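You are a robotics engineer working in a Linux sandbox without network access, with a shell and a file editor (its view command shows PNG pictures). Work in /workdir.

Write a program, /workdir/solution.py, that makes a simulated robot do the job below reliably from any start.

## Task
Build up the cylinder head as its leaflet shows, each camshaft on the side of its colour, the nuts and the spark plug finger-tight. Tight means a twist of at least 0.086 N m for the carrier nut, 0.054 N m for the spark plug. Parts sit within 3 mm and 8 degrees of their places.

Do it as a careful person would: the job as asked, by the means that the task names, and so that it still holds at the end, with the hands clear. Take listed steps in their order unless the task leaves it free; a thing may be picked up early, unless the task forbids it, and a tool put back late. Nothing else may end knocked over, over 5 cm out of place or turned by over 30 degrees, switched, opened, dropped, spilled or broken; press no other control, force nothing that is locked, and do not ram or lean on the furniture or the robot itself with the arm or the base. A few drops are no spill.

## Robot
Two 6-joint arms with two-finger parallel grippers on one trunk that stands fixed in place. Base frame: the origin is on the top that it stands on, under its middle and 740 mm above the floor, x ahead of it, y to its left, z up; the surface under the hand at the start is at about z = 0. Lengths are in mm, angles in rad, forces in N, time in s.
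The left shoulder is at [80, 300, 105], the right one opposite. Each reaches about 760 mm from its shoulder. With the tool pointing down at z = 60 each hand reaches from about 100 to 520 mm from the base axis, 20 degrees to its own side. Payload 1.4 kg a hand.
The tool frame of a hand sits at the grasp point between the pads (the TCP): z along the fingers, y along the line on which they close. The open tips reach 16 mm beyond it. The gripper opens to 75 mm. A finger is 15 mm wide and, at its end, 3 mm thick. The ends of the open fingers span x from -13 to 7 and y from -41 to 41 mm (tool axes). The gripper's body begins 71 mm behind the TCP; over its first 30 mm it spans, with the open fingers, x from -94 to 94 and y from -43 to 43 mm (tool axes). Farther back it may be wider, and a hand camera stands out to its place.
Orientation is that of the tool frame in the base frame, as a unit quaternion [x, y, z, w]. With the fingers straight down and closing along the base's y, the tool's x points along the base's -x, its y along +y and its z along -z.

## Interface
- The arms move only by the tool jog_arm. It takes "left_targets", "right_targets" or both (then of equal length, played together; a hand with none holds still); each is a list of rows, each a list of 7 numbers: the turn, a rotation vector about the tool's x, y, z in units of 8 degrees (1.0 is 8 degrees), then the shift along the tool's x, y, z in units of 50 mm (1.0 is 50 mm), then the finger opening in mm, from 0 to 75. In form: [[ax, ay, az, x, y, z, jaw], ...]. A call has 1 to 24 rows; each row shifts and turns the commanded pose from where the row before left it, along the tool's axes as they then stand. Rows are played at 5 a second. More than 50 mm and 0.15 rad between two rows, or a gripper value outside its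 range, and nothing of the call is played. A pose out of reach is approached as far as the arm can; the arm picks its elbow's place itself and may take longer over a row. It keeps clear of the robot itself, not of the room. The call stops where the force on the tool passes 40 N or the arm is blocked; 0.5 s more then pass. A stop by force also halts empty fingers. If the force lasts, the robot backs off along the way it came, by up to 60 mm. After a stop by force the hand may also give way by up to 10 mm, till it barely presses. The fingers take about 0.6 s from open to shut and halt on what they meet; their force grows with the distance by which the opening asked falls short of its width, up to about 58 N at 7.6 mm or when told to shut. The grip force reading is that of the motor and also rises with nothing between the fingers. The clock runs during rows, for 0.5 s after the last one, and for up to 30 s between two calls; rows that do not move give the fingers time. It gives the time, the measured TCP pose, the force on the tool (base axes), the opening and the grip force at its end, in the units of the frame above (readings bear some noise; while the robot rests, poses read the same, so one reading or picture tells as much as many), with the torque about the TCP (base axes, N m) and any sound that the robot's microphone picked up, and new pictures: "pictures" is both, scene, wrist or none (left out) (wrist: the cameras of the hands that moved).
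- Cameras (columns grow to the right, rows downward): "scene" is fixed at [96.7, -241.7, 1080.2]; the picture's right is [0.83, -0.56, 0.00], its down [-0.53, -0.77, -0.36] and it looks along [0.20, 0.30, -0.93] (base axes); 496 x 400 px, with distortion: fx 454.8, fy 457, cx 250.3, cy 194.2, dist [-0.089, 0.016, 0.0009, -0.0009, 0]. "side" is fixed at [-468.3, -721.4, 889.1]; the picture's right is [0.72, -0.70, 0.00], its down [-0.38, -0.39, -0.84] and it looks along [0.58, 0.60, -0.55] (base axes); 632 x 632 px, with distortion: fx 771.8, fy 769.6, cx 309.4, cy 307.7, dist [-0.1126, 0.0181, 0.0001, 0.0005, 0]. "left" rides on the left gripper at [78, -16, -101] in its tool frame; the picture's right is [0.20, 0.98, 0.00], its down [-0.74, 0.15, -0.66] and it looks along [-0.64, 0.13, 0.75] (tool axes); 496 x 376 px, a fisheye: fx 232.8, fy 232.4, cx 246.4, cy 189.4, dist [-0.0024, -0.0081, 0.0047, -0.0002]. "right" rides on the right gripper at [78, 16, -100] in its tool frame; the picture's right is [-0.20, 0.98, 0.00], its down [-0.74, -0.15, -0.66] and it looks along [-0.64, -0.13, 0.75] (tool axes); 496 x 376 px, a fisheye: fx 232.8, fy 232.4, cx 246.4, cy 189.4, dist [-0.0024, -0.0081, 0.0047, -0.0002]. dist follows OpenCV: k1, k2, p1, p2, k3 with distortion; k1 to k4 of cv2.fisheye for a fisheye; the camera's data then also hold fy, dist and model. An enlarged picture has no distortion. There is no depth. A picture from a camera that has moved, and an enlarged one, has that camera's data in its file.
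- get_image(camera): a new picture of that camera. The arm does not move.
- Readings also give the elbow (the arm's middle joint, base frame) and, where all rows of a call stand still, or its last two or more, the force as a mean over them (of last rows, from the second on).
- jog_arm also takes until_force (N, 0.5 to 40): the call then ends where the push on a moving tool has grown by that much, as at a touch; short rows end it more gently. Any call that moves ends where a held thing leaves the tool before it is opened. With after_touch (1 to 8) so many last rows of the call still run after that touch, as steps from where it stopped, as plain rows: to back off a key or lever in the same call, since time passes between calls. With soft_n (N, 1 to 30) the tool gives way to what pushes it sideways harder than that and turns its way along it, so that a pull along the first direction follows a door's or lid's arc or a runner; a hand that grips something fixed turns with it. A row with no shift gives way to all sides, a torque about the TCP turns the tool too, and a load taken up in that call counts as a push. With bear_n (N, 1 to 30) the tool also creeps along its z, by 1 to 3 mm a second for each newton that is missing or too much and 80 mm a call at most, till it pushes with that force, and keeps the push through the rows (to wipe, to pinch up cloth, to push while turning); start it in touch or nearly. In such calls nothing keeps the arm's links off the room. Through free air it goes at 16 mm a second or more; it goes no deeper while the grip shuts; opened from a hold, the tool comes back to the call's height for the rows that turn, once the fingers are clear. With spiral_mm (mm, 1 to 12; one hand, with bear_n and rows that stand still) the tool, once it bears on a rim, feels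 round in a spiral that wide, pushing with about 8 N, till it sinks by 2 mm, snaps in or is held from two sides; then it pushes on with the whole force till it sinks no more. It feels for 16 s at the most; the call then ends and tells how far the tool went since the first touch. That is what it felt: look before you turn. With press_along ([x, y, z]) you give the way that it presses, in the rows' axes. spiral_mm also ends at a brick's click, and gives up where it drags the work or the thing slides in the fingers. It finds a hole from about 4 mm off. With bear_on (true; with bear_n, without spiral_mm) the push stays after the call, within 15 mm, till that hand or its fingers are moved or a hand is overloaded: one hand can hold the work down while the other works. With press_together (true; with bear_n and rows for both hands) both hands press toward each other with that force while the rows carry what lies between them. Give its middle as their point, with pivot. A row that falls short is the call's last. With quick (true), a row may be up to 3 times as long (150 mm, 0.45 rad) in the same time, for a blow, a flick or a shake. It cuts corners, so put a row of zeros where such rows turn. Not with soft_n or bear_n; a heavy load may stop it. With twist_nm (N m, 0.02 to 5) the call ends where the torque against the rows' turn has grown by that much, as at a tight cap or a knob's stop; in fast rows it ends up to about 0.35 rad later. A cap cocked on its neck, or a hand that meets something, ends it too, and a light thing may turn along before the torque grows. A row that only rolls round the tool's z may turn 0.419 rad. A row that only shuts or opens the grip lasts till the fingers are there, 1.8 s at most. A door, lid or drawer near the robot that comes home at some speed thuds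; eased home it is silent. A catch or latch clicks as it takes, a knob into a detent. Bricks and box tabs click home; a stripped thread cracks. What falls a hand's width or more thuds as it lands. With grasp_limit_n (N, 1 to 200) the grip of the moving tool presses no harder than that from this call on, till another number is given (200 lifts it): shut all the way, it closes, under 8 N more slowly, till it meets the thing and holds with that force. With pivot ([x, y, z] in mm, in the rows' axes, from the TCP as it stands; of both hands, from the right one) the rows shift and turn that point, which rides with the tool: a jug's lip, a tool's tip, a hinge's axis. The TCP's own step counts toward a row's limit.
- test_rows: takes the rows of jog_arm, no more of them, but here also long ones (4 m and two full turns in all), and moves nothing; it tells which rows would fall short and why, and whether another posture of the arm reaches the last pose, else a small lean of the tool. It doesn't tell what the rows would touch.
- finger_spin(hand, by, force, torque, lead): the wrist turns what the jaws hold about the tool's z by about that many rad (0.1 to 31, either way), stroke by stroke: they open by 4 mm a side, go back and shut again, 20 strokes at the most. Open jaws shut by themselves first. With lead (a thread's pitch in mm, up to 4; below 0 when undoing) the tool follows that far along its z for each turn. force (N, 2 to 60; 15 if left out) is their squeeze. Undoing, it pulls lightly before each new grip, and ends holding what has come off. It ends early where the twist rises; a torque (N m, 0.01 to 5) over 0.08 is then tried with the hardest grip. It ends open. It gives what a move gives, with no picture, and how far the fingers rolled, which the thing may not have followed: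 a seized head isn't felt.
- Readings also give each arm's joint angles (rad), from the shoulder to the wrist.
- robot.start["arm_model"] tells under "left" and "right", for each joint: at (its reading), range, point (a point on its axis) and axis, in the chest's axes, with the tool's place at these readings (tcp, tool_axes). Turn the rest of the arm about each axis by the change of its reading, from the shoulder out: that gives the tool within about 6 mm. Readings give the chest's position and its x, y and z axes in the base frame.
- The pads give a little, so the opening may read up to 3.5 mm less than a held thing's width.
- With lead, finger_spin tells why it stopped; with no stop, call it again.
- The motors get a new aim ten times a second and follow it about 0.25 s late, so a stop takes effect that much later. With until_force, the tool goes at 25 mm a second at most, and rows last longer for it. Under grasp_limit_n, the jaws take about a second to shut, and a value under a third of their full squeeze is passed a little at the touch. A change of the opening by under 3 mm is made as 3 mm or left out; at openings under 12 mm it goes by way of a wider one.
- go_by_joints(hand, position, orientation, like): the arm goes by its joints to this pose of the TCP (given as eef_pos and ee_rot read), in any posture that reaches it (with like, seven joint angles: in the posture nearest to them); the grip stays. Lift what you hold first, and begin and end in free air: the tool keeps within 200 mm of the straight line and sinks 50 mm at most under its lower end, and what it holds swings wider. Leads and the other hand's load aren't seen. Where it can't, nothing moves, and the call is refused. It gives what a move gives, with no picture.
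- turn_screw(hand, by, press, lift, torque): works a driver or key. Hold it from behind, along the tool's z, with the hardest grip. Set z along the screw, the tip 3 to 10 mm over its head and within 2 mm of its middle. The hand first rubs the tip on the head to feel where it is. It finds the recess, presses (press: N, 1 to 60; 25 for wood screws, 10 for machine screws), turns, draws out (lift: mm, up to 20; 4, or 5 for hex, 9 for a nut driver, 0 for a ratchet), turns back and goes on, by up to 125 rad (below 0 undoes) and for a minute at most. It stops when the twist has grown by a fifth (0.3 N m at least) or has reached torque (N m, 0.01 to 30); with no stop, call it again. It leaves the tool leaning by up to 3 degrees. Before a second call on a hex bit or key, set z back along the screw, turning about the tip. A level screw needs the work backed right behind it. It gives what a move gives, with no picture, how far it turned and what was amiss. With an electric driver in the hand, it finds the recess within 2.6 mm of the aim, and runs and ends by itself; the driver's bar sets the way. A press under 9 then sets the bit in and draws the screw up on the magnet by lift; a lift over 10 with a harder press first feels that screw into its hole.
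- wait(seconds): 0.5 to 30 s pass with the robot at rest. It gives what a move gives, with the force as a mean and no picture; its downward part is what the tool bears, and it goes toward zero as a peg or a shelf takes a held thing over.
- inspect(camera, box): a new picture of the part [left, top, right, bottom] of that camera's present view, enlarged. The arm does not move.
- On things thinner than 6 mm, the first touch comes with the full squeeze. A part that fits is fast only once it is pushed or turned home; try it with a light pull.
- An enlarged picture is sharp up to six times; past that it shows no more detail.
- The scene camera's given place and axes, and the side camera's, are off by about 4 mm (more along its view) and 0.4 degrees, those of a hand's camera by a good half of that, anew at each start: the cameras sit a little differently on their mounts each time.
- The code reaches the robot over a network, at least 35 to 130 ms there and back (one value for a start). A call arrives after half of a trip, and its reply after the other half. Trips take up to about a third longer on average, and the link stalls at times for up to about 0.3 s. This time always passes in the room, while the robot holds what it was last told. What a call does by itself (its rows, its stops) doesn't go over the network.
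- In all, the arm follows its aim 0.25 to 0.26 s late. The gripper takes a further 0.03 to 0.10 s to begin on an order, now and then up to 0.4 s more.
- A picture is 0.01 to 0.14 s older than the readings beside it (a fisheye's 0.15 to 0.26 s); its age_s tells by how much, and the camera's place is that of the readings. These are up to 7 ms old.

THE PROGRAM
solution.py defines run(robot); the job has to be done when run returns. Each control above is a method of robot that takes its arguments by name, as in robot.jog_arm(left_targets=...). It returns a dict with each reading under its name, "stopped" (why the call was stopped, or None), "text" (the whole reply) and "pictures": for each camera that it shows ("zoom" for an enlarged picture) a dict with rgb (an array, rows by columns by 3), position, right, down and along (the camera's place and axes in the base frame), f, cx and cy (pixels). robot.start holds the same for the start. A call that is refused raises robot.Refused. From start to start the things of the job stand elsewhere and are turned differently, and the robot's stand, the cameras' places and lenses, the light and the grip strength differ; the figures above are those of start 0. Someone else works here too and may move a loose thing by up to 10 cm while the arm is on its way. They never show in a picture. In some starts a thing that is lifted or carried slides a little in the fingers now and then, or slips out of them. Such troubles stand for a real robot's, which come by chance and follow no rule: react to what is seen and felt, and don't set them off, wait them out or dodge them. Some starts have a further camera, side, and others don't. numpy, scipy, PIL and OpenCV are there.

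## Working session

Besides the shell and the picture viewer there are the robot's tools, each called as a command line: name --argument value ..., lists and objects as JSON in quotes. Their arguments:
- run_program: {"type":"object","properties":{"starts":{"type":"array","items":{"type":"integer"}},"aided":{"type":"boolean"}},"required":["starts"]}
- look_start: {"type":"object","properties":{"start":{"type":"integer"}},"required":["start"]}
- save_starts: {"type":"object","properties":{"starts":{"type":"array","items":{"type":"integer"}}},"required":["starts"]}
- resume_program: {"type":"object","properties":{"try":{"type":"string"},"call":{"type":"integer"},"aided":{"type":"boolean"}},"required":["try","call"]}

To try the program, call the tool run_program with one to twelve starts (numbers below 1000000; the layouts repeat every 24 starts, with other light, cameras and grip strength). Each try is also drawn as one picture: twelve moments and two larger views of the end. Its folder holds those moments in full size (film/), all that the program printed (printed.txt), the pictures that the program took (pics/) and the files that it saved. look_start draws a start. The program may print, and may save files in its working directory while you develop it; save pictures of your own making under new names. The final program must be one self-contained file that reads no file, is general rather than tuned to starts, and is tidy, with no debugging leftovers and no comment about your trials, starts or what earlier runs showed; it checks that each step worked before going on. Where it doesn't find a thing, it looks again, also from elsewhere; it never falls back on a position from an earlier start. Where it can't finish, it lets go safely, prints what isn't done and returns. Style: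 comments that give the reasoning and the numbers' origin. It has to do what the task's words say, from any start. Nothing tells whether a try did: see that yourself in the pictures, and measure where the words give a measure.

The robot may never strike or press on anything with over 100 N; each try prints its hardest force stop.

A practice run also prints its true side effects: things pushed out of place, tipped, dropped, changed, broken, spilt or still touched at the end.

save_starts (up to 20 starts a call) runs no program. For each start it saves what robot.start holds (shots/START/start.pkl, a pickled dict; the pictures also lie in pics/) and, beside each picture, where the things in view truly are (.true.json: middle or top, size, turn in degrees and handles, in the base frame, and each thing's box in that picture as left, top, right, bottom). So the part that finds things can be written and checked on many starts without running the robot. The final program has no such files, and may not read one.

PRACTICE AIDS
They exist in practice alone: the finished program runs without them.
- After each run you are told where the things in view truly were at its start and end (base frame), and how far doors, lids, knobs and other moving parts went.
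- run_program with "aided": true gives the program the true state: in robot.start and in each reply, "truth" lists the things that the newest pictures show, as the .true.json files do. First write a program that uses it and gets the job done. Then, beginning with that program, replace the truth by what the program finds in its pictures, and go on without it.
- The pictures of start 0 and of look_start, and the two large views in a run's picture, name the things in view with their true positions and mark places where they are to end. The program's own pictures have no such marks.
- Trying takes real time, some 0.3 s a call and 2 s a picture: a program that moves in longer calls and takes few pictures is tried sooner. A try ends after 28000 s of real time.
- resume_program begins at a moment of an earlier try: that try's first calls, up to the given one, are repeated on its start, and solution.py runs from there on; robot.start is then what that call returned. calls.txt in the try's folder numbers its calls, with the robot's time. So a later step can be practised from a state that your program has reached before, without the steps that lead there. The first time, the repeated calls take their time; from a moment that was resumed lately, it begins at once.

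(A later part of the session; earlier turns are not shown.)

```bash
cd /workdir; cat src/80_job.py
```

```text
# ---------------------------------------------------------------------------
# The job.
# ---------------------------------------------------------------------------
# The leaflet's steps in their order: kind, colour, and the seat in the head's frame.
STEPS = ([(TAPPET, None, shift(a * VALVE_X, b * VALVE_Y, 62.0)) for a in (1, -1) for b in SIGNS]
         + [(PLUG, None, shift(z=62.2))]
         + [(DOWEL, None, shift(0, b * WALL_Y, 87.0)) for b in SIGNS]
         + [(CAMSHAFT, "blue", shift(VALVE_X, 0, WALL_TOP)), (CAMSHAFT, "red", shift(-VALVE_X, 0, WALL_TOP))]
         + [(CARRIER, None, shift(0, b * WALL_Y, WALL_TOP)) for b in SIGNS]
         + [(NUT, None, shift(a * STUD_X, b * WALL_Y, 116.0)) for a, b in ((1, -1), (-1, 1), (1, 1), (-1, -1))])
TUCKED = np.array([0, -0.2, 1.3, 1.45, 0, 0])     # the hand is 300 mm up, over everything on the bench
PARKED = np.array([2.1, 0.2, 1.2, 1.3, 0, 0])     # the left arm, behind the bench and out of the cameras' way
# A thread counts as tight once it takes this much more twist (N m) than it did running free: over
# both 0.086 and 0.054, and under the 0.2 at which the fingers slip on the plug's insulator.
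TIGHT_TWIST = 0.12
FREE_TWIST = 0.08                                 # what the wrist's own friction reads as
TRIES = 30


class Job:
    def __init__(self, robot):
        self.robot = robot
        self.arms = [Arm(robot, name) for name in ("left", "right")]
        self.arm = None                           # the one that is out; the other one is parked
        self.eye, self.world = None, None
        self.done, self.attempt = [], None        # the steps, and the tool's pose for the move in hand
        self.trouble = None                       # what last went wrong

    # -- getting about -----------------------------------------------------------------------
    def swing(self, arm, outward):
        """Between the parking place and the tucked pose, high over the bench."""
        side = np.array([1 if arm.name == "left" else -1, 1, 1, 1, 1, 1])
        aside = side * np.r_[1.7, TUCKED[1:]]
        marks = [aside, TUCKED] if outward else [np.r_[arm.q[0], TUCKED[1:]], aside, side * PARKED]
        arm.follow(joint_lines(arm, [arm.q] + marks, 38.0))

    def park(self):
        arm = self.arm
        if arm:
            arm.bias = np.eye(4)
            arm.follow(route(arm, np.r_[arm.q[0], TUCKED[1:]], self.world.space()))
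            self.swing(arm, False)
            self.arm = None

    def use(self, arm):
        if arm is not self.arm:
            self.park()
            self.arm = arm
            self.swing(arm, True)
        if not arm.calibrated:
            self.calibrate()

    def go(self, T):
        arm = self.arm
        arm.bias = np.eye(4)
        q = leant(arm, T)
        if q is None:
            raise Trouble(f"the {arm.name} arm does not reach so far")
        arm.follow(route(arm, q, self.world.space()))

    def rise(self, by, learn=0):
        """Up and away, as far as the arm can."""
        arm = self.arm
        if abs(apply(arm.pose, TIPS)[2] + by / 2 - arm.base[2]) < 30 and (arm.part or abs(arm.pose[2, 1]) < 0.07):
            return arm.heave(by)
        for height in np.arange(by, 0, -4.0):
            goal = raised(arm, arm.pose, height, empty=not arm.part)
            if goal is not None and arm.line(goal):
                return arm.move(goal, 8.0, learn)

    # -- getting to know the place -----------------------------------------------------------
    def begin(self):
        for arm in self.arms:
            # A hand may start right beside the head, so it first goes straight up.
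            start = arm.pose
            arm.follow([q for z in range(15, 130, 15) if (q := lifted(arm, start, z)) is not None] or [arm.q])
            arm.anchor()
            self.swing(arm, False)
        fixed = [FixedCamera(self.robot, name) for name in ("scene", "side") if name in self.robot.start["pictures"]]
        for eye in fixed + self.arms + fixed:
            if eye in self.arms:
                self.swing(eye, True)
            head = spot_head(eye)
            if eye in self.arms:
                self.swing(eye, False)
            if head is not None:
                break
        else:
            raise Impasse("no camera shows the cylinder head")
        self.eye = eye if eye in fixed else fixed[0]
        self.world = World(Bench(head, spot_leaflet(self.eye, head)), self.arms)
        self.overview()
        # The bare head shows its edges best, so the right arm is calibrated now if it may be wanted.
        for arm in self.arms[::-1]:
            if arm.reach(head[:3, 3]) < 600:
                self.persist(lambda: self.use(arm) or True, 1)
        self.find(lambda: not any(map(self.world.lacks, KINDS)), 12)

    def calibrate(self):
        """Look at the head from poses that differ in the wrist's roll and pitch, and in the arm's reach."""
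        arm, world, head = self.arm, self.world, self.world.head
        azimuth, reach = arm.azimuth(head[:3, 3]), arm.reach(head[:3, 3])
        sightings, mounted = [], False
        for other in self.arms:                   # the fixed camera's error is the same for both
            if other.calibrated:
                arm.foot = arm.base + (other.foot - other.base) * (1, 1, 0)
        # Two spare poses stand in for views that fail.
        for roll, lean, back, z in ((0, 0.15, 60, 168), (1.2, 0.15, 0, 168), (-1.0, 0.15, 50, 168), (0, 0.6, 130, 135),
                                    (0, -0.1, -10, 200), (0.5, 0.3, 90, 180), (-0.5, 0.3, 90, 180)):
            if len(sightings) == 5:
                break
            try:
                self.go(tool_down(arm.around(azimuth, np.clip(reach - back, 190, 450), z), azimuth + roll, lean))
                mounted = mounted or find_mount(arm)
                view = arm.look(apply(head, HEAD_MIDDLE), 105 if sightings else 125)
            except Trouble as e:
                log(" cal failed", str(e))  # DEV
                continue
            view.screens += world.screens(head=False)
            support, seen = sight_head(view, arm.pose, head, len(sightings))
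            show(view, [(HEAD, seen)], f"cal {support:.2f}")  # DEV
            log(" cal", arm.name, mounted, support, to_step(inv(head) @ seen) * [1, 1, 1, 57, 57, 57])  # DEV
            if support > 0.7:
                sightings.append((arm.sagged(arm.q), inv(view.camera) @ seen))
                solve_offsets(arm, sightings, head)
        if len(sightings) < 3:
            raise Trouble(f"the {arm.name} hand's camera does not make out the head")
        arm.calibrated = True
        log(" offsets", arm.offsets * 1e3, "foot", arm.foot - arm.base)  # DEV

    def overview(self):
        """Survey the bench with the fixed camera, the arms out of its way."""
        self.park()
        views = [self.eye.look(middle, 150) for middle in tiles(self.eye, self.world.places[::2], 150)]
        for view in filter(None, views):
            view.screens = [arm.limbs() for arm in self.arms]
        self.world.survey(list(filter(None, views)))

    def vantages(self, places, chances):
        """Poses from which a hand's camera sees some places, as (worth, arm, joints), the best first."""
        found, space, screens = [], self.world.space(), self.world.screens()
        for arm, out, aside, roll in itertools.product(self.arms, (230, 320, 410, 500), (-0.3, 0, 0.3),
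                                                       (0, -0.8, 0.8, -1.5, 1.5)):
            azimuth = arm.azimuth(places.mean(axis=0)) + aside
            q = leant(arm, tool_down(arm.around(azimuth, out, 160), azimuth + roll, 0.1))
            if q is None or abs(out - arm.reach(places.mean(axis=0))) > 300:
                continue
            T = arm.pose_at(q)
            camera = T @ arm.mount
            seen = in_sight(self.robot, arm.name, camera, places, 25)
            if seen.any() and space.clearance(hand_solids(arm, 75), T) > 18:
                seen &= unhidden(screens + [(hand_shape(round(arm.gap)), T)], camera[:3, 3], places, 6.0)
                worth = chances[seen] @ np.minimum(300 / norm(places[seen] - camera[:3, 3]), 1)
                found.append((worth * (1 - 0.03 * abs(roll)) * (1 if arm is self.arms[0] else 0.5), arm, q))
        return sorted(found, key=lambda f: -f[0])

    def find(self, found, looks):
        """Look about until something is found: where it most likely is, and each time from elsewhere."""
        used = []
        for count in range(looks):
            if found():
                break
            if count % 12 == 6 and self.done:
                self.overview()
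                continue
            places, chances = self.world.likeliest()
            for _, arm, q in [v for v in self.vantages(places, chances)
                              if all(np.abs(v[2] - other).max() > 0.2 for other in used)][:3]:
                used.append(q)
                try:
                    self.use(arm)
                    self.go(arm.pose_at(q))
                    # A long thing is often cut off by the border of the closer picture.
                    wide = any(self.world.lacks(kind) for kind in KINDS if kind.long)
                    views = [arm.look(places.mean(axis=0), radius) for radius in (115, 200)[:1 + wide]]
                except Trouble:
                    continue
                log(" look", arm.name, places.mean(axis=0).round(), chances.sum())  # DEV
                self.world.survey(views)
                show(views[-1], [(p.kind.outline, p.pose) for p in self.world.parts], "find")  # DEV
                break
            self.world.discount(places)
        return found()

    # -- close looks -------------------------------------------------------------------------
    def register(self, point=None, radius=105):
        """Look at the head, and take it that the hand is off by as much as the head seems to be.

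        Without a point it looks at all of the head that is in view, and allows for a larger error.
        """
        arm, head, wide = self.arm, self.world.head, point is None
        if wide:
            points = apply(head, HEAD.points)
            points = points[in_sight(self.robot, arm.name, arm.camera, points, 20)]
            if len(points) < 50:
                raise Trouble("the head is not in view")
            point = points.mean(axis=0)
        view = arm.look(point, radius)
        view.screens += self.world.screens(head=False)
        if wide:
            support, seen, _ = search(view, HEAD, [head], 6, lambda T: doubt(T, [3, 3, 3, 0.01, 0.01, 0.01], shift(*point)),
                                      apply(inv(head), point), False, 2)[0]
        else:
            seen, _ = fit([view], HEAD, head, doubt(head, [1, 1, 1, 0.003, 0.003, 0.003], arm.pose),
                          (1.5, 1.0, 0.6, 0.4, 0.3))
            support = view.support(HEAD, seen)[0]
        show(view, [(HEAD, seen)], f"head {support:.2f}")  # DEV
        log("   head", support, view.support(HEAD, seen)[1], apply(head @ inv(seen), point) - point)  # DEV
        if support > 0.55:
            arm.bias = head @ inv(seen) @ arm.bias
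        elif wide:
            raise Trouble("the head is not made out")
        else:
            self.register()

    def examine(self, part, reach, seat=None):
        """Measure where a part is. Tells whether it was made out."""
        arm, kind, before = self.arm, part.kind, part.pose
        view = arm.look(part.middle, kind.radius + reach + 5)
        view.screens += self.world.screens(part)
        on_head = self.world.on_head(part.middle)
        tilt = 0.05 if kind is CAMSHAFT or on_head and kind is not NUT else 0.005
        support, seen = locate(view, kind, before, reach, 5.0 if kind is CAMSHAFT and reach > 6 else 2.0, tilt)
        show(view, [(kind.shape, seen), (kind.shape, before)][:1], f"part {support:.2f}", kind.name, before)  # DEV
        log("   part", support, apply(seen, kind.middle) - part.middle, to_step(inv(before) @ seen)[3:] / DEG, true(kind, seen))  # DEV
        if support < kind.least:
            return False
        part.pose = seen
        if kind is CAMSHAFT:
            return True
        if seat is not None:
            # A picture hardly tells how far off a part is, but it is on the seat's axis.
            eye = view.camera[:3, 3]
            ray = part.middle - eye
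            slide = ray * (ray[:2] @ (seat[:2, 3] - eye[:2]) / (ray[:2] @ ray[:2]) - 1)
            if norm(slide) < 7:
                part.pose = shift(*slide) @ part.pose
        elif not on_head:
            # It stands at a known height; what seems otherwise is the arm's error.
            fix = shift(z=apply(before, kind.middle)[2] - part.middle[2])
            arm.bias, part.pose = fix @ arm.bias, fix @ part.pose
        return True

    def miss(self, part):
        self.world.lose(part, part.middle)
        raise Trouble(f"the {part.kind.name} is not where it was")

    def pinpoint(self, part, reach):
        """Measure a part that is to be handled. One that is not there is struck off."""
        if not self.examine(part, reach):
            self.miss(part)

    def confirm(self, part, seat):
        """Measure how a part lies on the head; if that is unclear from here, from two other sides."""
        arm = self.arm
        for turn in (None, 0.9, -0.9):
            with suppress(Trouble):
                if turn:
                    self.go(tool_down((*part.middle[:2], 172), arm.azimuth(part.middle) + turn, 0.15))
                    self.register()
                self.register(part.middle, 75)
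                if self.examine(part, 5, seat):
                    log("  confirm", part.kind.name, offset(part, seat)[0], offset(part, seat)[1] / DEG)  # DEV
                    return
        self.miss(part)

    def check_hold(self, fresh=False):
        """Make sure that the part is in the fingers, and measure how; it may have slid."""
        arm = self.arm
        if arm.gap >= 4:
            support, hold, as_was = locate_held(arm)
            log("   held", support, as_was, arm.gap, to_step(shift(z=-10) @ hold @ inv(arm.hold) @ shift(z=10)) * [1, 1, 1, 57, 57, 57], true(arm.part.kind, arm.pose @ hold))  # DEV
            # The first measure, against the plain table, is the better one unless it clearly fails.
            if support > arm.part.kind.least and (fresh or support > as_was + 0.1):
                arm.hold = hold
        if arm.gap < 4:
            raise Trouble(f"the {arm.part.kind.name} has slipped out")

    # -- handling ----------------------------------------------------------------------------
    def approach(self, part, grasp, within):
        """Bring the open fingers to just over a part."""
        arm = self.arm
        above = over(arm, part.kind, part.pose, part.pose @ grasp.pose, spare=8 * DEG)
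        if above is None:
            raise Trouble(f"the {part.kind.name} is just out of reach")
        if norm(arm.error(above, TIPS)[:3]) > 10:
< truncated lines 289-311 >
...t(part, 14)
        change = to_step(inv(T) @ part.pose @ grasp.pose)
        if norm(change[:3]) > 7 or norm(change[3:]) > 6 * DEG:
            return
        self.approach(part, grasp, 1.5)
        self.pinpoint(part, 4)
        self.approach(part, grasp, 1.2)
        T = part.pose @ grasp.pose
        arm.move(shift(z=1) @ T, 6.0, 0)
        # Friction alone leaves the hand up to 6 mm high.
        if arm.error(T, TIPS)[2] > -9:
            arm.settle(T, TIPS, 1.2, 0.9, 1.5 * DEG, 2.5 * DEG, 7)
        if arm.error(T, TIPS)[2] < -3:
            raise Trouble(f"the fingers landed on something by the {kind.name}")
        arm.grip(0)
        log("   grasp", arm.error(T, TIPS)[:3], "gap", arm.gap, arm.reply[arm.name + "_grip_force"])  # DEV
        # The pads give by up to 3.5 mm; a nut is 2 mm wider over its corners, and a lobe is not round.
        if not -3.6 < arm.gap - grasp.width < (2.5 if kind is CAMSHAFT else 0.7):
            arm.release(station.opening)
            raise Trouble(f"the fingers did not close on the {kind.name} as planned")
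        # The jaws have centred the part and squared it to themselves.
        arm.load(part, from_step(to_step(inv(arm.pose) @ T) * (1, 0, 1, 0, 1, 0)) @ inv(grasp.closed.pose))
        part.misses, part.origin = 0, inv(arm.bias) @ arm.pose @ arm.hold
        self.world.parts.remove(part)
        # What the arm falls short by as it lifts is the part's weight.
        self.rise(station.site.rise + 8 * (kind is CAMSHAFT), 0.9 if kind.long else 0)
        log("   load", (arm.centre - arm.unloaded[0]) * 1e3)  # DEV
        self.check_hold(fresh=True)

    def gauge(self, hole):
        """A picture leaves open by 3 mm how far off the plug's end is; a touch on the rim of its hole tells."""
        arm = self.arm
        # The rim is from 5.3 to 12.8 mm out.
        rim = shift(*9 * unit(np.cross(EZ, hole[:3, 3] - arm.camera[:3, 3]))) @ hole
        arm.move(shift(z=7) @ rim @ inv(arm.hold), 6.0)
        self.register(hole[:3, 3], 62)
        arm.heave(-11 - (arm.pose @ arm.hold - rim)[2, 3])
        plug = arm.pose @ arm.hold
        ray = unit(plug[:3, 3] - arm.camera[:3, 3])
        slide = (rim - plug)[2, 3] / ray[2]
        log("   gauge", slide, ray, true(PLUG, plug), true(PLUG, shift(*slide * ray) @ plug))  # DEV
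        if abs(slide) < 8:
            arm.hold = inv(arm.pose) @ shift(*slide * ray) @ plug
        arm.heave(5)

    def aim(self, place):
        """Bring the held part to a pose just over the head, by what the camera sees of the head."""
        arm, kind = self.arm, self.arm.part.kind
        goal, point = place @ inv(arm.hold), arm.hold[:3, 3]
        turn = 0.35 * DEG if kind.long else 2 * DEG             # 0.4 mm at a carrier's stud holes
        arm.move(shift(z=2) @ goal, 6.0)
        for _ in range(4):
            arm.settle(goal, point, 0.35, 1.2, 1.0 * DEG, turn, 10)
            self.register(place[:3, 3] - 8 * EZ, max(62, kind.radius + 10))
            error = arm.error(goal, point)
            log("   aim", error[:3], error[3:] / DEG)  # DEV
            if norm(error[:2]) < 0.5 and abs(error[5]) < 1.3 * turn:
                break

    def lower(self, place, start, enough):
        """Let the held part down from start mm over a pose. Tells whether it came to within enough of it."""
        arm = self.arm
        goal, point = place @ inv(arm.hold), arm.hold[:3, 3]
        for z in np.arange(start - 3.5, -20, -3.5):
            arm.move(shift(z=z) @ goal, 6.0, 0)
            height = -arm.error(goal, point)[2]
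            log("    z", z, -arm.error(goal, point)[:3], arm.reply[arm.name + "_ft_force"], true(arm.part.kind, arm.pose @ arm.hold))  # DEV
            # The arm gives 2 mm to the newton: 3 mm is a touch, 11 mm a push that a chamfer turns aside.
            if height - z > (3.0 if height < enough else 11.0):
                break
        return height < enough

    def let_go(self, opening):
        arm, part = self.arm, self.arm.part
        part.pose = arm.pose @ arm.hold
        log("   unload", (arm.centre - arm.unloaded[0]) * 1e3, (arm.width - arm.unloaded[1]) * 1e3)  # DEV
        arm.unload()
        self.world.parts.append(part)
        arm.release(opening)
        before = apply(arm.pose, TIPS)  # DEV
        self.rise(overhead(part.kind, part.pose, arm.pose) + 3)
        log("   risen", apply(arm.pose, TIPS) - before)  # DEV

    def set_down(self, place, opening, rack=None):
        """Lay the held part on the table, in the camshafts' rest or back where it came from."""
        arm, part = self.arm, self.arm.part
        high = 16.0 if rack or part.kind is PLUG else 8.0     # over the V-blocks, or the stand's boss
        self.go(shift(z=high + 14) @ place @ inv(arm.hold))
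        if rack:
            place = inv(rack.pose) @ place
            self.examine(rack, 14)                # if the shaft hides it, it is taken to be where it was
            place = rack.pose @ place
        self.check_hold()
        above = shift(z=high) @ place @ inv(arm.hold)
        arm.move(above, 6.0)
        arm.settle(above, arm.hold[:3, 3], 1.2, 3.0, 1.5 * DEG, 1.5 * DEG)
        self.lower(place, high, 4.0)
        self.let_go(opening)
        part.pose = place
        if arm is not self.arms[0]:               # it would be in the left arm's way
            self.park()

    def deliver(self, seat):
        """Put the held part into its seat or, failing that, down where it can be taken better."""
        arm, part, kind = self.arm, self.arm.part, self.arm.part.kind
        part.pose = arm.pose @ arm.hold if kind is not CAMSHAFT else part.pose
        plan = Plan(self.world, self.arms, part, seat)
        station = plan.delivery(arm, Grasp(inv(arm.hold), arm.gap + 1.5), direct=part.misses < 5)
        log(" deliver", "seat" if station.site is plan.goal else station.place[:3, 3].round(), station.cost, station.stroke / DEG, camshaft_roll(station.place) / DEG)  # DEV
        self.attempt = station.place @ inv(arm.hold)
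        if station.site is not plan.goal:
            return self.set_down(station.place, station.opening, station.site.rack)
        place = shift(z=-plan.end * (not kind.thread)) @ station.place
        start = kind.entry + 2.5 - (place[2, 3] - seat[2, 3])
        if norm((arm.pose @ arm.hold)[:3, 3] - place[:3, 3]) > start + 20:
            self.go(shift(z=start + 20) @ place @ inv(arm.hold))
        # The picture is least sure along its line of sight, so later tries are spread that way.
        along = unit((place[:3, 3] - arm.camera[:3, 3]) * (1, 1, 0))
        place = shift(*along * (0, 0, 0.7, -0.7, 0, 1.3, -1.3)[part.misses % 7]) @ place
        self.register()
        self.check_hold()
        if kind is PLUG:
            self.gauge(shift(z=kind.entry - plan.end) @ place)
        self.aim(shift(z=start) @ place)
        arm.heave(start - 7 - (arm.pose @ arm.hold - place)[2, 3])
        log("    dip", start - 7, (arm.pose @ arm.hold - place)[:3, 3], true(kind, arm.pose @ arm.hold))  # DEV
        if not self.lower(place, start - 7, kind.drop) and not kind.thread:
            self.check_hold()                     # if it has slid just now, it only seems too high
        if (arm.pose @ arm.hold - place)[2, 3] > kind.drop:
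            arm.move(shift(z=start + 8) @ place @ inv(arm.hold), 6.0, 0)
            raise Trouble(f"the {kind.name} did not go in")
        if kind is CAMSHAFT:
            arm.move(shift(*seat[:3, :3] @ (-2.0, 0, -0.7)) @ arm.pose, 6.0, 0)
            log("    z side", -arm.error(place @ inv(arm.hold), arm.hold[:3, 3])[:3], true(kind, arm.pose @ arm.hold))  # DEV
        if station.stroke:
            # The thread only catches under a light push, and has to before the part is let go.
            self.turn(place, arm.hold, (-3.0, 0), (-3.4, station.stroke))
        self.let_go(station.opening)
        self.confirm(part, seat)

    def turn(self, place, hold, start, end, jaw=None):
        """Turn the hand about a part's axis, between two (height, clockwise angle) pairs."""
        arm = self.arm
        marks = np.linspace(start, end, int(abs(end[1] - start[1]) / (7.9 * DEG)) + 2)[1:]
        path = [arm.joints_for(place @ shift(z=z) @ rot_z(-angle) @ inv(hold), 0.01) for z, angle in marks]
        if any(q is None for q in path):
            raise Trouble("the wrist cannot make the stroke")
        arm.follow(path, 0.4 * (arm.gap > 17 and jaw is None), jaw)

    def tighten(self, part, seat):
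        """Screw a part home stroke by stroke, till it is down and resists."""
        station = Plan(self.world, self.arms, part, seat).screwing()
        arm, kind, place, stroke = station.arm, part.kind, station.place, station.stroke
        log(" tighten", arm.name, "grasp", kind.grasps.index(station.grasp), station.cost, stroke / DEG)  # DEV
        self.use(arm)
        travel, pitch = kind.thread
        hold, lead = inv(station.grasp.pose), pitch * stroke / (2 * np.pi)
        height = offset(part, seat)[0][2]
        arm.jaw = opening = station.opening + 2               # room for a nut's corners
        T = shift(z=height) @ place @ station.grasp.pose
        self.attempt, part.pose = T, shift(z=height) @ place
        self.go(shift(z=overhead(kind, part.pose, T) + 8) @ T)
        self.register()
        self.approach(part, station.grasp, 1.2)
        arm.move(T, 6.0, 0)
        twists, firm = [FREE_TWIST] * 3, False
        for count in range(int(2 * travel / lead) + 6):
            arm.settle(shift(z=height) @ place @ inv(hold), hold[:3, 3], 1.3, 1.3, 2 * DEG, 4 * DEG, 4)
            if count % 5 == 4:
                part.pose = shift(z=height) @ place
                self.register(part.middle, 75)
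                self.examine(part, 5, seat)
                log("  height", offset(part, seat)[0])  # DEV
                height = max(offset(part, seat)[0][2], 0.0)
            press = 3.0 if height > travel - pitch else 0.5
            # Near the end the stroke is made in short steps, to feel the twist rise before the jaws slip.
            marks = np.linspace((height - press, 0), (height - press - lead, stroke),
                                2 if height > lead + 0.7 else round(stroke / (15 * DEG)) + 1)
            for start, end in zip(marks, marks[1:]):
                self.turn(place, hold, start, end, jaw=0 if arm.jaw else None)
                twists.append(arm.reply[arm.name + "_moment"][2])
                log("    turn", count, height, end[1] / DEG, -arm.error(place @ shift(z=end[0]) @ rot_z(-end[1]) @ inv(hold), hold[:3, 3])[:3], "M", twists[-1], "gap", arm.gap)  # DEV
                # One reading is only good to 0.03 N m, so three are taken together.
                firm = np.mean(twists[-3:]) > min(np.median(twists), 1.5 * FREE_TWIST) + TIGHT_TWIST
                if firm:
                    break
            if arm.gap < 4:
                raise Trouble(f"the fingers lost the {kind.name}")
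            height = max(height - lead, 0.0)
            arm.release(opening)
            if firm:
                break
            self.turn(place, hold, (height, end[1]), (height, 0))
        part.pose = shift(z=height) @ place
        self.rise(overhead(kind, part.pose, arm.pose) + 3)
        self.confirm(part, seat)
        part.tight = firm and offset(part, seat)[0][2] < 1.2
        if not part.tight:
            raise Trouble(f"the {kind.name} did not screw home")

    def recover(self):
        """After a step has failed: note what the hand holds, get it into free air and know its command."""
        arm = self.arm
        if self.attempt is not None:
            self.world.failures.append(self.attempt)
        if arm is None:
            return
        if not arm.sure:
            self.rise(25)
            arm.anchor()
        if arm.part:
            arm.part.misses += 1
        if arm.part and arm.gap < 4:
            self.world.lose(arm.part, arm.pose[:3, 3])
            arm.unload()
        if not arm.part:
            if arm.jaw == 0:
                arm.release(max(arm.gap + 9, 20))
            self.rise(25)

    # -- the steps ---------------------------------------------------------------------------
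    def advance(self, kind, colour, seat):
        """Make the next move toward filling a seat. Tells whether it is filled."""
        world = self.world
        if self.arm and self.arm.part:
            return self.deliver(seat)
        if not self.find(lambda: world.loose(kind, colour), 40):
            raise Impasse(f"no {kind.name} is to be found")
        part = min(world.loose(kind, colour),
                   key=lambda p: (not world.on_head(p.middle), p.tries // 3, norm(p.middle - seat[:3, 3])))
        away, angle = offset(part, seat)
        # Of the 3 mm and 8 degrees that the task allows, some is left for the measure's own error.
        if kind.thread and norm(away[:2]) < 3 and away[2] < kind.thread[0] + 2:
            part.seated = part.tight
            if not part.tight:
                self.tighten(part, seat)
        elif norm(away[:2]) < 2.4 and -3 < away[2] < 1.8 and angle < 5.5 * DEG:
            part.seated = True
        else:
            part.tries += 1
            self.fetch(part, seat)
        if part.seated:
            part.pose = seat @ shift(*away[:2]) if kind.long else seat
        return part.seated

    def persist(self, move, tries):
        """Make a move again and again, whatever goes wrong in it, till it tells that it is through."""
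        for _ in range(tries):
            try:
                self.attempt = None
                if move():
                    return True
            except Trouble as trouble:
                log("TROUBLE", str(trouble))  # DEV
                self.trouble = str(trouble)
                with suppress(Trouble):
                    self.recover()
        return False

    def install(self, step):
        kind, colour, seat = step
        log("STEP", len(self.done), kind.name)  # DEV
        self.trouble = "it would not stay in its seat"
        if not self.persist(lambda: self.advance(kind, colour, self.world.head @ seat), TRIES):
            raise Impasse(f"a {kind.name} could not be fitted ({self.trouble})")
        self.done.append(step)

    def leave(self):
        """Make the next move toward empty hands and parked arms. Tells whether they are."""
        arm = self.arm
        if arm and arm.part:
            self.set_down(arm.part.origin, arm.gap + 9)
        self.park()
        return True


def run(robot):
    job = Job(robot)
    try:
        job.begin()
        for step in STEPS:
            job.install(step)
    except (Impasse, Trouble) as reason:
        print(f"Stopped: {reason}.")
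    if not job.persist(job.leave, 4):
        print(f"The arms could not be cleared away: {job.trouble}.")
    left = Counter(f"{colour or ''} {kind.name}".strip() for kind, colour, _ in STEPS[len(job.done):])
    print("Not done: " + ", ".join(f"{n} x {name}" for name, n in left.items()) if left else "The head is built up.")
```

```bash
cd /workdir; sed -n 285,315p src/80_job.py; cat src/70_plan.py src/55_kinds.py
```

```text
        above = over(arm, part.kind, part.pose, part.pose @ grasp.pose, spare=8 * DEG)
        if above is None:
            raise Trouble(f"the {part.kind.name} is just out of reach")
        if norm(arm.error(above, TIPS)[:3]) > 10:
            arm.move(above)
        arm.settle(above, TIPS, within, 4.0, 1.5 * DEG, 2.5 * DEG, clear=True)

    def fetch(self, part, seat):
        """Take a part, unless a close look first shows that it has to be planned again."""
        station = Plan(self.world, self.arms, part, seat).taking()
        if station is None:
            # The others go first, which may clear the way. Then it is sought afresh, for it may not be what it seemed.
            part.tries += 3
            if part.tries > 7:
                self.world.lose(part, part.middle)
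            raise Trouble(f"no hand can take the {part.kind.name} where it lies")
        arm, kind, grasp = station.arm, part.kind, station.grasp
        log(" fetch", kind.name, part.middle.round(), arm.name, "grasp", kind.grasps.index(grasp), station.cost, station.total)  # DEV
        if not arm.calibrated:
            return self.use(arm)
        self.use(arm)
        part.pose, arm.jaw = station.place, station.opening
        self.attempt = T = part.pose @ grasp.pose
        self.go(over(arm, kind, part.pose, T, HOVER))
        if self.world.on_head(part.middle):
            self.register()
        self.pinpoint(part, 14)
        change = to_step(inv(T) @ part.pose @ grasp.pose)
        if norm(change[:3]) > 7 or norm(change[3:]) > 6 * DEG:
            return
        self.approach(part, grasp, 1.5)


# ---------------------------------------------------------------------------
# Planning: which hand takes a part, how, and where it puts it. A part that no
# one grasp brings to its seat is set down on the way and taken afresh.
# ---------------------------------------------------------------------------
HOVER = 25.0                                      # how far the hand stays back for its first look
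RELAY_COST = 7.0                                  # a plain move from table to seat costs about 4
# Strokes of the wrist on a thread, in steps of SPINS, and what each costs. A nut's flats come
# round every 60 degrees; for the first stroke alone, less will do.
STROKES = {8: 0.0, 4: 3.0}
FIRST_STROKES = {8: 0.0, 4: 1.5, 2: 4.0, 0: 8.0}


def overhead(kind, place, T):
    """How far the tool has to rise from a grasp for its tips to be well over the part."""
    return min(apply(place, kind.shape.corners)[:, 2].max() - apply(T, TIPS)[2] + 7, 34.0)


def over(arm, kind, place, T, back=0.0, spare=0.0):
    """The tool's pose just over a part that it is to take at T; drawn back, that for the first look."""
    return raised(arm, T, overhead(kind, place, T), back, spare)


class Station:
    """One way for a hand to be at a site: its grasp, the part's pose, and the jaws' opening."""

    def __init__(self, cost, site, arm, grasp, place, opening, stroke=0.0):
        self.cost, self.site, self.arm, self.grasp = cost, site, arm, grasp
        self.place, self.opening, self.stroke = place, opening, stroke
        self.vetted = False

    def allowed(self):
        """Whether the robot lets the hand be here, and 5 mm nearer to itself; asked only close to it."""
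        arm, T = self.arm, self.place @ self.grasp.pose
        away = min(T[:2, 3], T[:2, 3] - arm.base[:2], key=norm)
        if norm(away) > 260:
            return True
        gate = leant(arm, tool_down(arm.around(arm.azimuth(T[:3, 3]), 260, 120), arm.azimuth(T[:3, 3])))
        high = leant(arm, shift(z=overhead(self.site.kind, self.place, T)) @ T @ shift(z=-HOVER))
        low, nearer = (arm.joints_for(P, 0.02) for P in (T, shift(*(-5 * unit(away))) @ T))
        if any(q is None for q in (gate, high, low, nearer)):
            return False
        return arm.allowed([*np.linspace(arm.q, gate, 9)[1:], *np.linspace(gate, high, 7)[1:], low, nearer])


class Site:
    """Where a part is taken or put, as the (cost, pose) pairs that it may have there."""

    def __init__(self, world, part, places, taking, rise=20.0, strokes=None):
        self.kind, self.places, self.taking, self.rise, self.strokes = part.kind, places, taking, rise, strokes
        self.space = world.space(part).near(places[0][1][:3, 3])
        self.screens = world.screens(part)
        self.head = apply(world.head, HEAD_MIDDLE) if world.on_head(places[0][1][:3, 3]) else None
        self.failures = [F for F in world.failures if norm((F - places[0][1])[:3, 3]) < 90]
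        self.rack = None                          # what the part is laid in, if not the head
        self._stations = {}

    def rate(self, arm, grasp, place):
        """The cost and the jaws' opening for one pose of the part; the cost is infinite if it can't be."""
        T = place @ grasp.pose
        if T[2, 2] > -0.5:
            return np.inf, 0
        # The head guides a part for some way; elsewhere the hand may soon begin to lean.
        joints = [arm.joints_for(P) for P in (T, shift(z=self.rise if self.head is not None else 10) @ T)]
        if any(q is None for q in joints):
            return np.inf, 0
        poses = [T] + [over(arm, self.kind, place, T, back) for back in (0, HOVER) * self.taking]
        if any(P is None for P in poses):
            return np.inf, 0
        best = np.inf, 0
        # Reaching down over a part, the fingers want 6 mm a side; at a pinch, or to let go, 3.5 do.
        for slack, cost in ((6.0, 0.0), (3.5, 2.0)) if self.taking and not self.strokes else ((3.5, 0.0),):
            solids = hand_solids(arm, grasp.width + 2 * slack)
            room = min(min(self.space.clearance(solids, P), lowest(solids[-3:], P) - 3) for P in poses[::2])
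            if room > 0.8 and lowest(solids, T) > 1.5:
                best = min(best, (cost + 5 / room, grasp.width + 2 * slack))
            if best[0] < 2:
                break
        if best[0] == np.inf:
            return best
        spare = np.minimum(joints - JOINT_LOW, JOINT_HIGH - joints).min()
        # Far out, each joint's error counts for more.
        cost = best[0] + 0.12 / spare + 0.15 * abs(joints[0][5]) + 3 * (1 + T[2, 2]) + (arm.reach(T[:3, 3]) / 450) ** 4
        cost += 4 * angle_between(T[:3, 2], poses[-1][:3, 2])
        cost += 8 * max(0.95 - joints[0][2], 0)    # with the elbow nearly straight, the hand hunts up and down
        # What has failed is not tried in just the same way again.
        cost += sum(1.5 * math.exp(-(norm(step[3:]) / (25 * DEG)) ** 2 - (norm(step[:3]) / 20) ** 2)
                    for step in (to_step(inv(F) @ T) for F in self.failures))
        if self.head is not None:                 # the camera sees little of what is behind it
            cost += max(apply(inv(T), self.head)[0], 0) / 25
        if self.taking:
            marks = apply(place, self.kind.shape.corners[::len(self.kind.shape.corners) // 11 + 1])
            cost += 5 * (1 - unhidden(self.screens, (poses[2] @ arm.mount)[:3, 3], marks, -1.0).mean())
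        return cost, best[1]

    def stations(self, arm, grasp):
        """All ways to be here with a grasp, the best first."""
        if (arm, grasp) not in self._stations:
            rated = [self.rate(arm, grasp, place) for _, place in self.places]
            found = []
            for k, (extra, place) in enumerate(self.places):
                # On a thread the places are the SPINS, and a stroke runs clockwise through them.
                for steps, more in (self.strokes or {0: 0.0}).items():
                    cost = extra + more + np.mean([rated[k - n][0] for n in range(steps + 1)])
                    if cost < np.inf:
                        found.append(Station(cost, self, arm, grasp, place, rated[k][1], steps * 15 * DEG))
            self._stations[arm, grasp] = sorted(found, key=lambda s: s.cost)
        return self._stations[arm, grasp]

    def cost(self, arm, grasp):
        stations = self.stations(arm, grasp)
        return stations[0].cost if stations else np.inf


def cheapest(choices):
    """The least total of some (other costs, site, arm, grasp), and that choice; rates no more than it must."""
    best = np.inf, None
    for choice in sorted(choices, key=lambda c: c[0]):
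        other, site, arm, grasp = choice
        if other >= best[0]:
            break
        if other + site.cost(arm, grasp) < best[0]:
            best = other + site.cost(arm, grasp), choice
    return best


def best_station(choices):
    """The best station of some choices that the robot allows; None if there is none."""
    while (best := cheapest(choices))[1]:
        total, (_, site, arm, grasp) = best
        station = site.stations(arm, grasp)[0]
        if station.vetted or station.allowed():
            station.vetted, station.total = True, total
            return station
        site.stations(arm, grasp).pop(0)
    return None


class Plan:
    """The ways to bring a part to a seat."""

    def __init__(self, world, arms, part, seat):
        self.world, self.arms, self.part, self.kind = world, arms, part, part.kind
        self.seat = seat
        # The hand's way ends where the thread begins; a plain part falls the last 1.5 mm by itself.
        self.end = self.kind.thread[0] if self.kind.thread else 1.5
        self.goal = Site(world, part, [(cost, seat @ shift(z=self.end) @ turn) for cost, turn in self.kind.seatings],
                         False, self.kind.entry + 6 - self.end, self.kind.thread and FIRST_STROKES)
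        self._relays = {}

    @staticmethod
    def arm_cost(arm):
        """The left arm has the head before it; the right one has to be brought out, and calibrated once."""
        return 0.0 if arm.name == "left" else 1.5 if arm.calibrated else 3.0

    @cached_property
    def last_grasps(self):
        """The (cost, arm, grasp) with which the part can be put into its seat."""
        grasps = [(grasp.cost + self.arm_cost(arm) + self.goal.cost(arm, grasp.closed), arm, grasp)
                  for arm in self.arms for grasp in self.kind.grasps]
        return [choice for choice in grasps if choice[0] < np.inf]

    def relay(self, places, extra=0.0, otherwise=np.inf, rack=None):
        """A site to set the part down at, and the cost from there on."""
        places = [(0.0, T) for T in places]
        again = Site(self.world, self.part, places, True)
        onward = cheapest([(cost, again, arm, grasp) for cost, arm, grasp in self.last_grasps])[0]
        site = Site(self.world, self.part, places, False)
        site.rack = rack
        return RELAY_COST + extra + min(onward, otherwise), site

    @cached_property
    def rack_relays(self):
        """A camshaft does not roll away in its rest, and there the hand has room to tilt and turn it upright.

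        One that is still rolled too far for the last grasp is set down there again.
        """
        space, relays = self.world.space(self.part), []
        for rack in self.world.loose(RACK) * (self.kind is CAMSHAFT):
            for slot in RACK_SLOTS:
                if space.clearance(self.kind.shape.solids, shift(z=8) @ rack.pose @ slot) > 2:
                    relays += [self.relay([rack.pose @ slot @ rot_y(k * 12 * DEG)], 0.0, 15 + 1.5 * abs(k), rack)
                               for k in range(-11, 12)]
        return relays

    def table_relays(self, first):
        """Free spots on the table that both the first arm and the left one reach well."""
        kind, world, left = self.kind, self.world, self.arms[0]
        rest = kind.rests[0][0]
        if kind is CAMSHAFT:                      # on the table it keeps the roll that it has, at best
            rest = rest @ rot_y(camshaft_roll(self.part.pose))
            rest = shift(z=-apply(rest, kind.shape.corners)[:, 2].min()) @ rest
        space, spots, relays = world.space(self.part), [], []
        for spot in sorted(world.places[world.bench.free(world.places, 45)] * (1, 1, 0),
                           key=lambda p: (first.reach(p) - 290) ** 2 + (left.reach(p) - 290) ** 2):
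            if (len(spots) < 5 and all(norm(spot - other) > 55 for other in spots) and norm(spot) > 190
                    and min(arm.reach(spot) for arm in self.arms) > 190
                    and norm(space.cloud[:, :2] - spot[:2]).min() > 42):
                spots.append(spot)
        for spot, spin in itertools.product(spots, SPINS[::2] if kind.long else SPINS[:1]):
            T = shift(*spot) @ spin @ rest
            if space.clearance(kind.shape.solids, T) > 14 and world.bench.free(apply(T, kind.shape.corners)).all():
                places = [T @ turn for turn in (kind.turns if kind.long else SPINS)]
                relays.append(self.relay(places, 25.0, 40.0 if first is not left else np.inf) if kind is CAMSHAFT
                              else self.relay(places))
        return relays

    def onward(self, arm, grasp):
        """The choices of where to set the part down on the way."""
        if arm not in self._relays:               # the plug does not stand by itself
            self._relays[arm] = [] if self.kind is PLUG else self.rack_relays + self.table_relays(arm)
        return [(cost, site, arm, grasp.closed) for cost, site in self._relays[arm] if cost < np.inf]

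    def delivery(self, arm, grasp, direct=True):
        """Where to put the part once it is held."""
        station = best_station([(0.0, self.goal, arm, grasp)]) if direct else None
        if station is None or station.cost > RELAY_COST + 5:
            station = best_station(self.onward(arm, grasp) + [(0.0 if direct else 100.0, self.goal, arm, grasp)])
        if station is None:
            raise Trouble(f"there is nowhere to put the {self.kind.name} as it is held")
        return station

    def taking(self):
        """How to take the part from where it lies; None if no hand can."""
        kind, part = self.kind, self.part
        rise = kind.entry + 5 if self.world.on_head(part.middle) else 20.0
        site = Site(self.world, part, [(0.0, part.pose @ turn) for turn in kind.turns], True, rise)
        takes = [(grasp.cost + self.arm_cost(arm), arm, grasp) for arm in self.arms for grasp in kind.grasps
                 if site.stations(arm, grasp)]
        choices = [(cost + self.goal.cost(arm, grasp.closed), site, arm, grasp) for cost, arm, grasp in takes]
        station = best_station(choices)
        if station is None or station.total > RELAY_COST + 8:
            choices += [(cost + cheapest(self.onward(arm, grasp))[0], site, arm, grasp) for cost, arm, grasp in takes]
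            station = best_station(choices)
        return station

    def screwing(self):
        """How to hold the part, which is on its thread, to turn it home."""
        site = Site(self.world, self.part, [(0.0, self.seat @ spin) for spin in SPINS], True, 20.0, STROKES)
        station = best_station([(grasp.cost + self.arm_cost(arm), site, arm, grasp)
                                for arm in self.arms for grasp in self.kind.grasps])
        if station is None:
            raise Trouble(f"no hand can turn the {self.kind.name}")
        return station


# ---------------------------------------------------------------------------
# The kinds of parts: how each can lie, how it can be held, how it is seated.
# ---------------------------------------------------------------------------
SPINS = [rot_z(k * 15 * DEG) for k in range(24)]
ANY_SPIN = [(0.0, T) for T in SPINS]
# Far off, the fingers have to lean outward; close to the arm's foot, inward.
PITCHES = (0.1, 0.25, 0.4, 0.55, 0.7, 0.85, -0.1, -0.3, -0.45, -0.6, -0.75)
UPSIDE_DOWN, ON_ITS_SIDE = rot_y(np.pi), rot_y(np.pi / 2)


class Grasp:
    """The tool's pose in a part's frame, the width it closes on, and how much less it is liked.

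    One that comes at the part askew turns into the grasp closed, as the jaws square the part to themselves.
    """

    def __init__(self, T, width, cost=0.0, closed=None):
        self.pose, self.width, self.cost, self.closed = T, width, cost, closed or self


def pinch(floor, pitch):
    """A pinch across y, the fingers pitched toward x, their lowest corner at the height floor."""
    return tool_down((0, 0, floor + BLADE_FRONT * abs(math.sin(pitch))), 0, pitch) @ shift(z=-TIP_Z)


def upright_grasps(floor, width):
    return [Grasp(pinch(floor, pitch), width, 3 * (pitch - 0.2) ** 2) for pitch in PITCHES]


def carrier_grasps():
    """Pinches of the middle. Where a carrier lies close beside the head, the hand has to lean away from that."""
    middle = shift(z=13)                          # of the part of the carrier that is between the pads
    return upright_grasps(4.0, 18.0) + [
        Grasp(middle @ rot_x(roll * DEG) @ inv(middle) @ square.pose, 18.0, square.cost + 2 + abs(roll) / 5, square)
        for square in upright_grasps(8.0, 18.0) for roll in (15, -15, 25, -25)]


def camshaft_grasps():
    """Pinches of a lobe, from any side of it and with the camera toward either end."""
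    grasps = []
    # The jaws meet the base circle, or one of them the nose's very end; from its flank they would squeeze it round.
    for roll in np.array([0, 12, -12, 22, -22, 32, -32, 80, -80, 90, -90, 100, -100, 148, -148, 164, -164, 180]) * DEG:
        nose = -LOBE_RISE * math.sin(roll)
        low, high = min(-LOBE_BASE, nose - LOBE_NOSE), max(LOBE_BASE, nose + LOBE_NOSE)
        floor = -7.0 if high - low < 2 * LOBE_BASE + 0.1 else min(-7.0, LOBE_RISE * math.cos(roll) - 3.5)
        for y, side, pitch in itertools.product((VALVE_Y, -VALVE_Y), SIGNS, (0.0, 0.2, 0.4)):
            T = rot_y(roll) @ shift((low + high) / 2, y) @ rot_z(side * np.pi / 2) @ pinch(floor, pitch)
            # The lobe nearer the sprocket is at the centre of mass; held by the other, the shaft tips.
            grasps.append(Grasp(T, high - low, pitch + (y < 0) * 5 + (high - low - 2 * LOBE_BASE) / 5))
    return grasps


class Kind:
    """What all parts of a kind share.

    shape and outline are a fine and a quick model; least is the share of their edges that a
    picture must bear out (shiny steel shows fewer of them); turns leave a part as it was; seatings are
    the (cost, turn) with which it may sit in its seat; entry is how far above that seat it
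    first meets the head, and drop from how far above it may be let go; thread is (how far it screws down, its pitch).
    """

    def __init__(self, name, count, shape, outline, least, middle, grasps=(), turns=(np.eye(4),), seatings=(),
                 entry=0.0, drop=1.8, thread=None):
        self.name, self.count, self.shape, self.outline, self.least = name, count, shape, outline, least
        self.middle, self.radius = np.array(middle, float), norm(shape.corners - middle).max()
        self.grasps, self.turns, self.seatings, self.entry, self.thread = grasps, turns, seatings, entry, thread
        self.drop, self.long = drop, self.radius > 50
        self.rests, self.falls = [], []

    def rest(self, turn=np.eye(4), period=0, raised=0.0, fallen=False):
        """Add a way to lie, which looks the same again after period degrees about the vertical."""
        corners = apply(turn, self.shape.corners)
        x, y, _ = apply(turn, self.middle)
        (self.falls if fallen else self.rests).append(
            (shift(-x, -y, raised - corners[:, 2].min()) @ turn, period * DEG))
        return self


TAPPET = Kind("tappet", 4, tappet_shape(1.5), tappet_shape(2.5), 0.5, (0, 0, 11), upright_grasps(14.0, 26.0),
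              SPINS, ANY_SPIN, 17.5, 6.0).rest()
PLUG = Kind("spark plug", 1, plug_shape(1.5), plug_shape(2.5), 0.42, (0, 0, 36), upright_grasps(47.0, 10.6),
            SPINS, ANY_SPIN, 10.8, thread=(6.0, 1.0)).rest(raised=11.0)
DOWEL = Kind("dowel", 2, dowel_shape(1.0), dowel_shape(1.5), 0.6, (0, 0, 12), upright_grasps(13.5, 10.0),
             SPINS, ANY_SPIN, 11.0, 4.5).rest()
CARRIER = Kind("carrier", 2, carrier_shape(2.0), carrier_shape(4.0), 0.6, (0, 0, 9), carrier_grasps(),
               SPINS[::12], ANY_SPIN[::12], 31.0, 4.5).rest(period=180)
NUT = Kind("nut", 4, nut_shape(1.0), nut_shape(1.5, chamfers=False), 0.5, (0, 0, 5.5), upright_grasps(3.2, 12.8),
           SPINS[::4], ANY_SPIN, 13.0, thread=(8.1, 1.25)).rest(period=60)
# Top-heavy on the flat floor of its saddles, a camshaft rolls a millimetre, or 6 degrees, to one side. So it
# is laid against the side that it leans to, and midway between the stops of its two collars.
CAMSHAFT_LEAN = shift(-0.3, -0.3) @ rot_y(-2.5 * DEG)
CAMSHAFT = Kind("camshaft", 2, camshaft_shape(2.0), camshaft_shape(4.0, any_roll=True), 0.32, (0, 9, 0), camshaft_grasps(),
                seatings=[(0.0, CAMSHAFT_LEAN)], entry=8.5, drop=2.2)
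CAMSHAFT.rest(rot_x(6.6 * DEG), period=360).rest(period=360, raised=8.5)
CAMSHAFT_ANY_ROLL = camshaft_shape(2.0, any_roll=True)
RACK = Kind("camshaft rest", 1, rack_shape(3.0), rack_shape(5.0), 0.55, (0, 0, 10)).rest(period=180)
RACK_SLOTS = [turn @ shift(x, 0, 34) for turn in SPINS[::12] for x in (-42, 42)]
STAND = Kind("plug stand", 1, stand_shape(2.0), stand_shape(4.0), 0.55, (0, 0, 12)).rest(period=180)
KINDS = (CAMSHAFT, RACK, CARRIER, STAND, PLUG, TAPPET, NUT, DOWEL)         # the largest first


class Part(Thing):
    def __init__(self, kind, T, merit, colour):
        super().__init__(kind.shape, T)
        self.kind, self.colour = kind, colour
        self.merit = merit                        # the share of all its edges that were seen as it was found
        self.seated = self.tight = False
        self.tries = self.misses = 0              # how often it was gone for, and did not go in
        self.origin = None                        # where it was last taken up

    @property
    def middle(self):
        return apply(self.pose, self.kind.middle)
```

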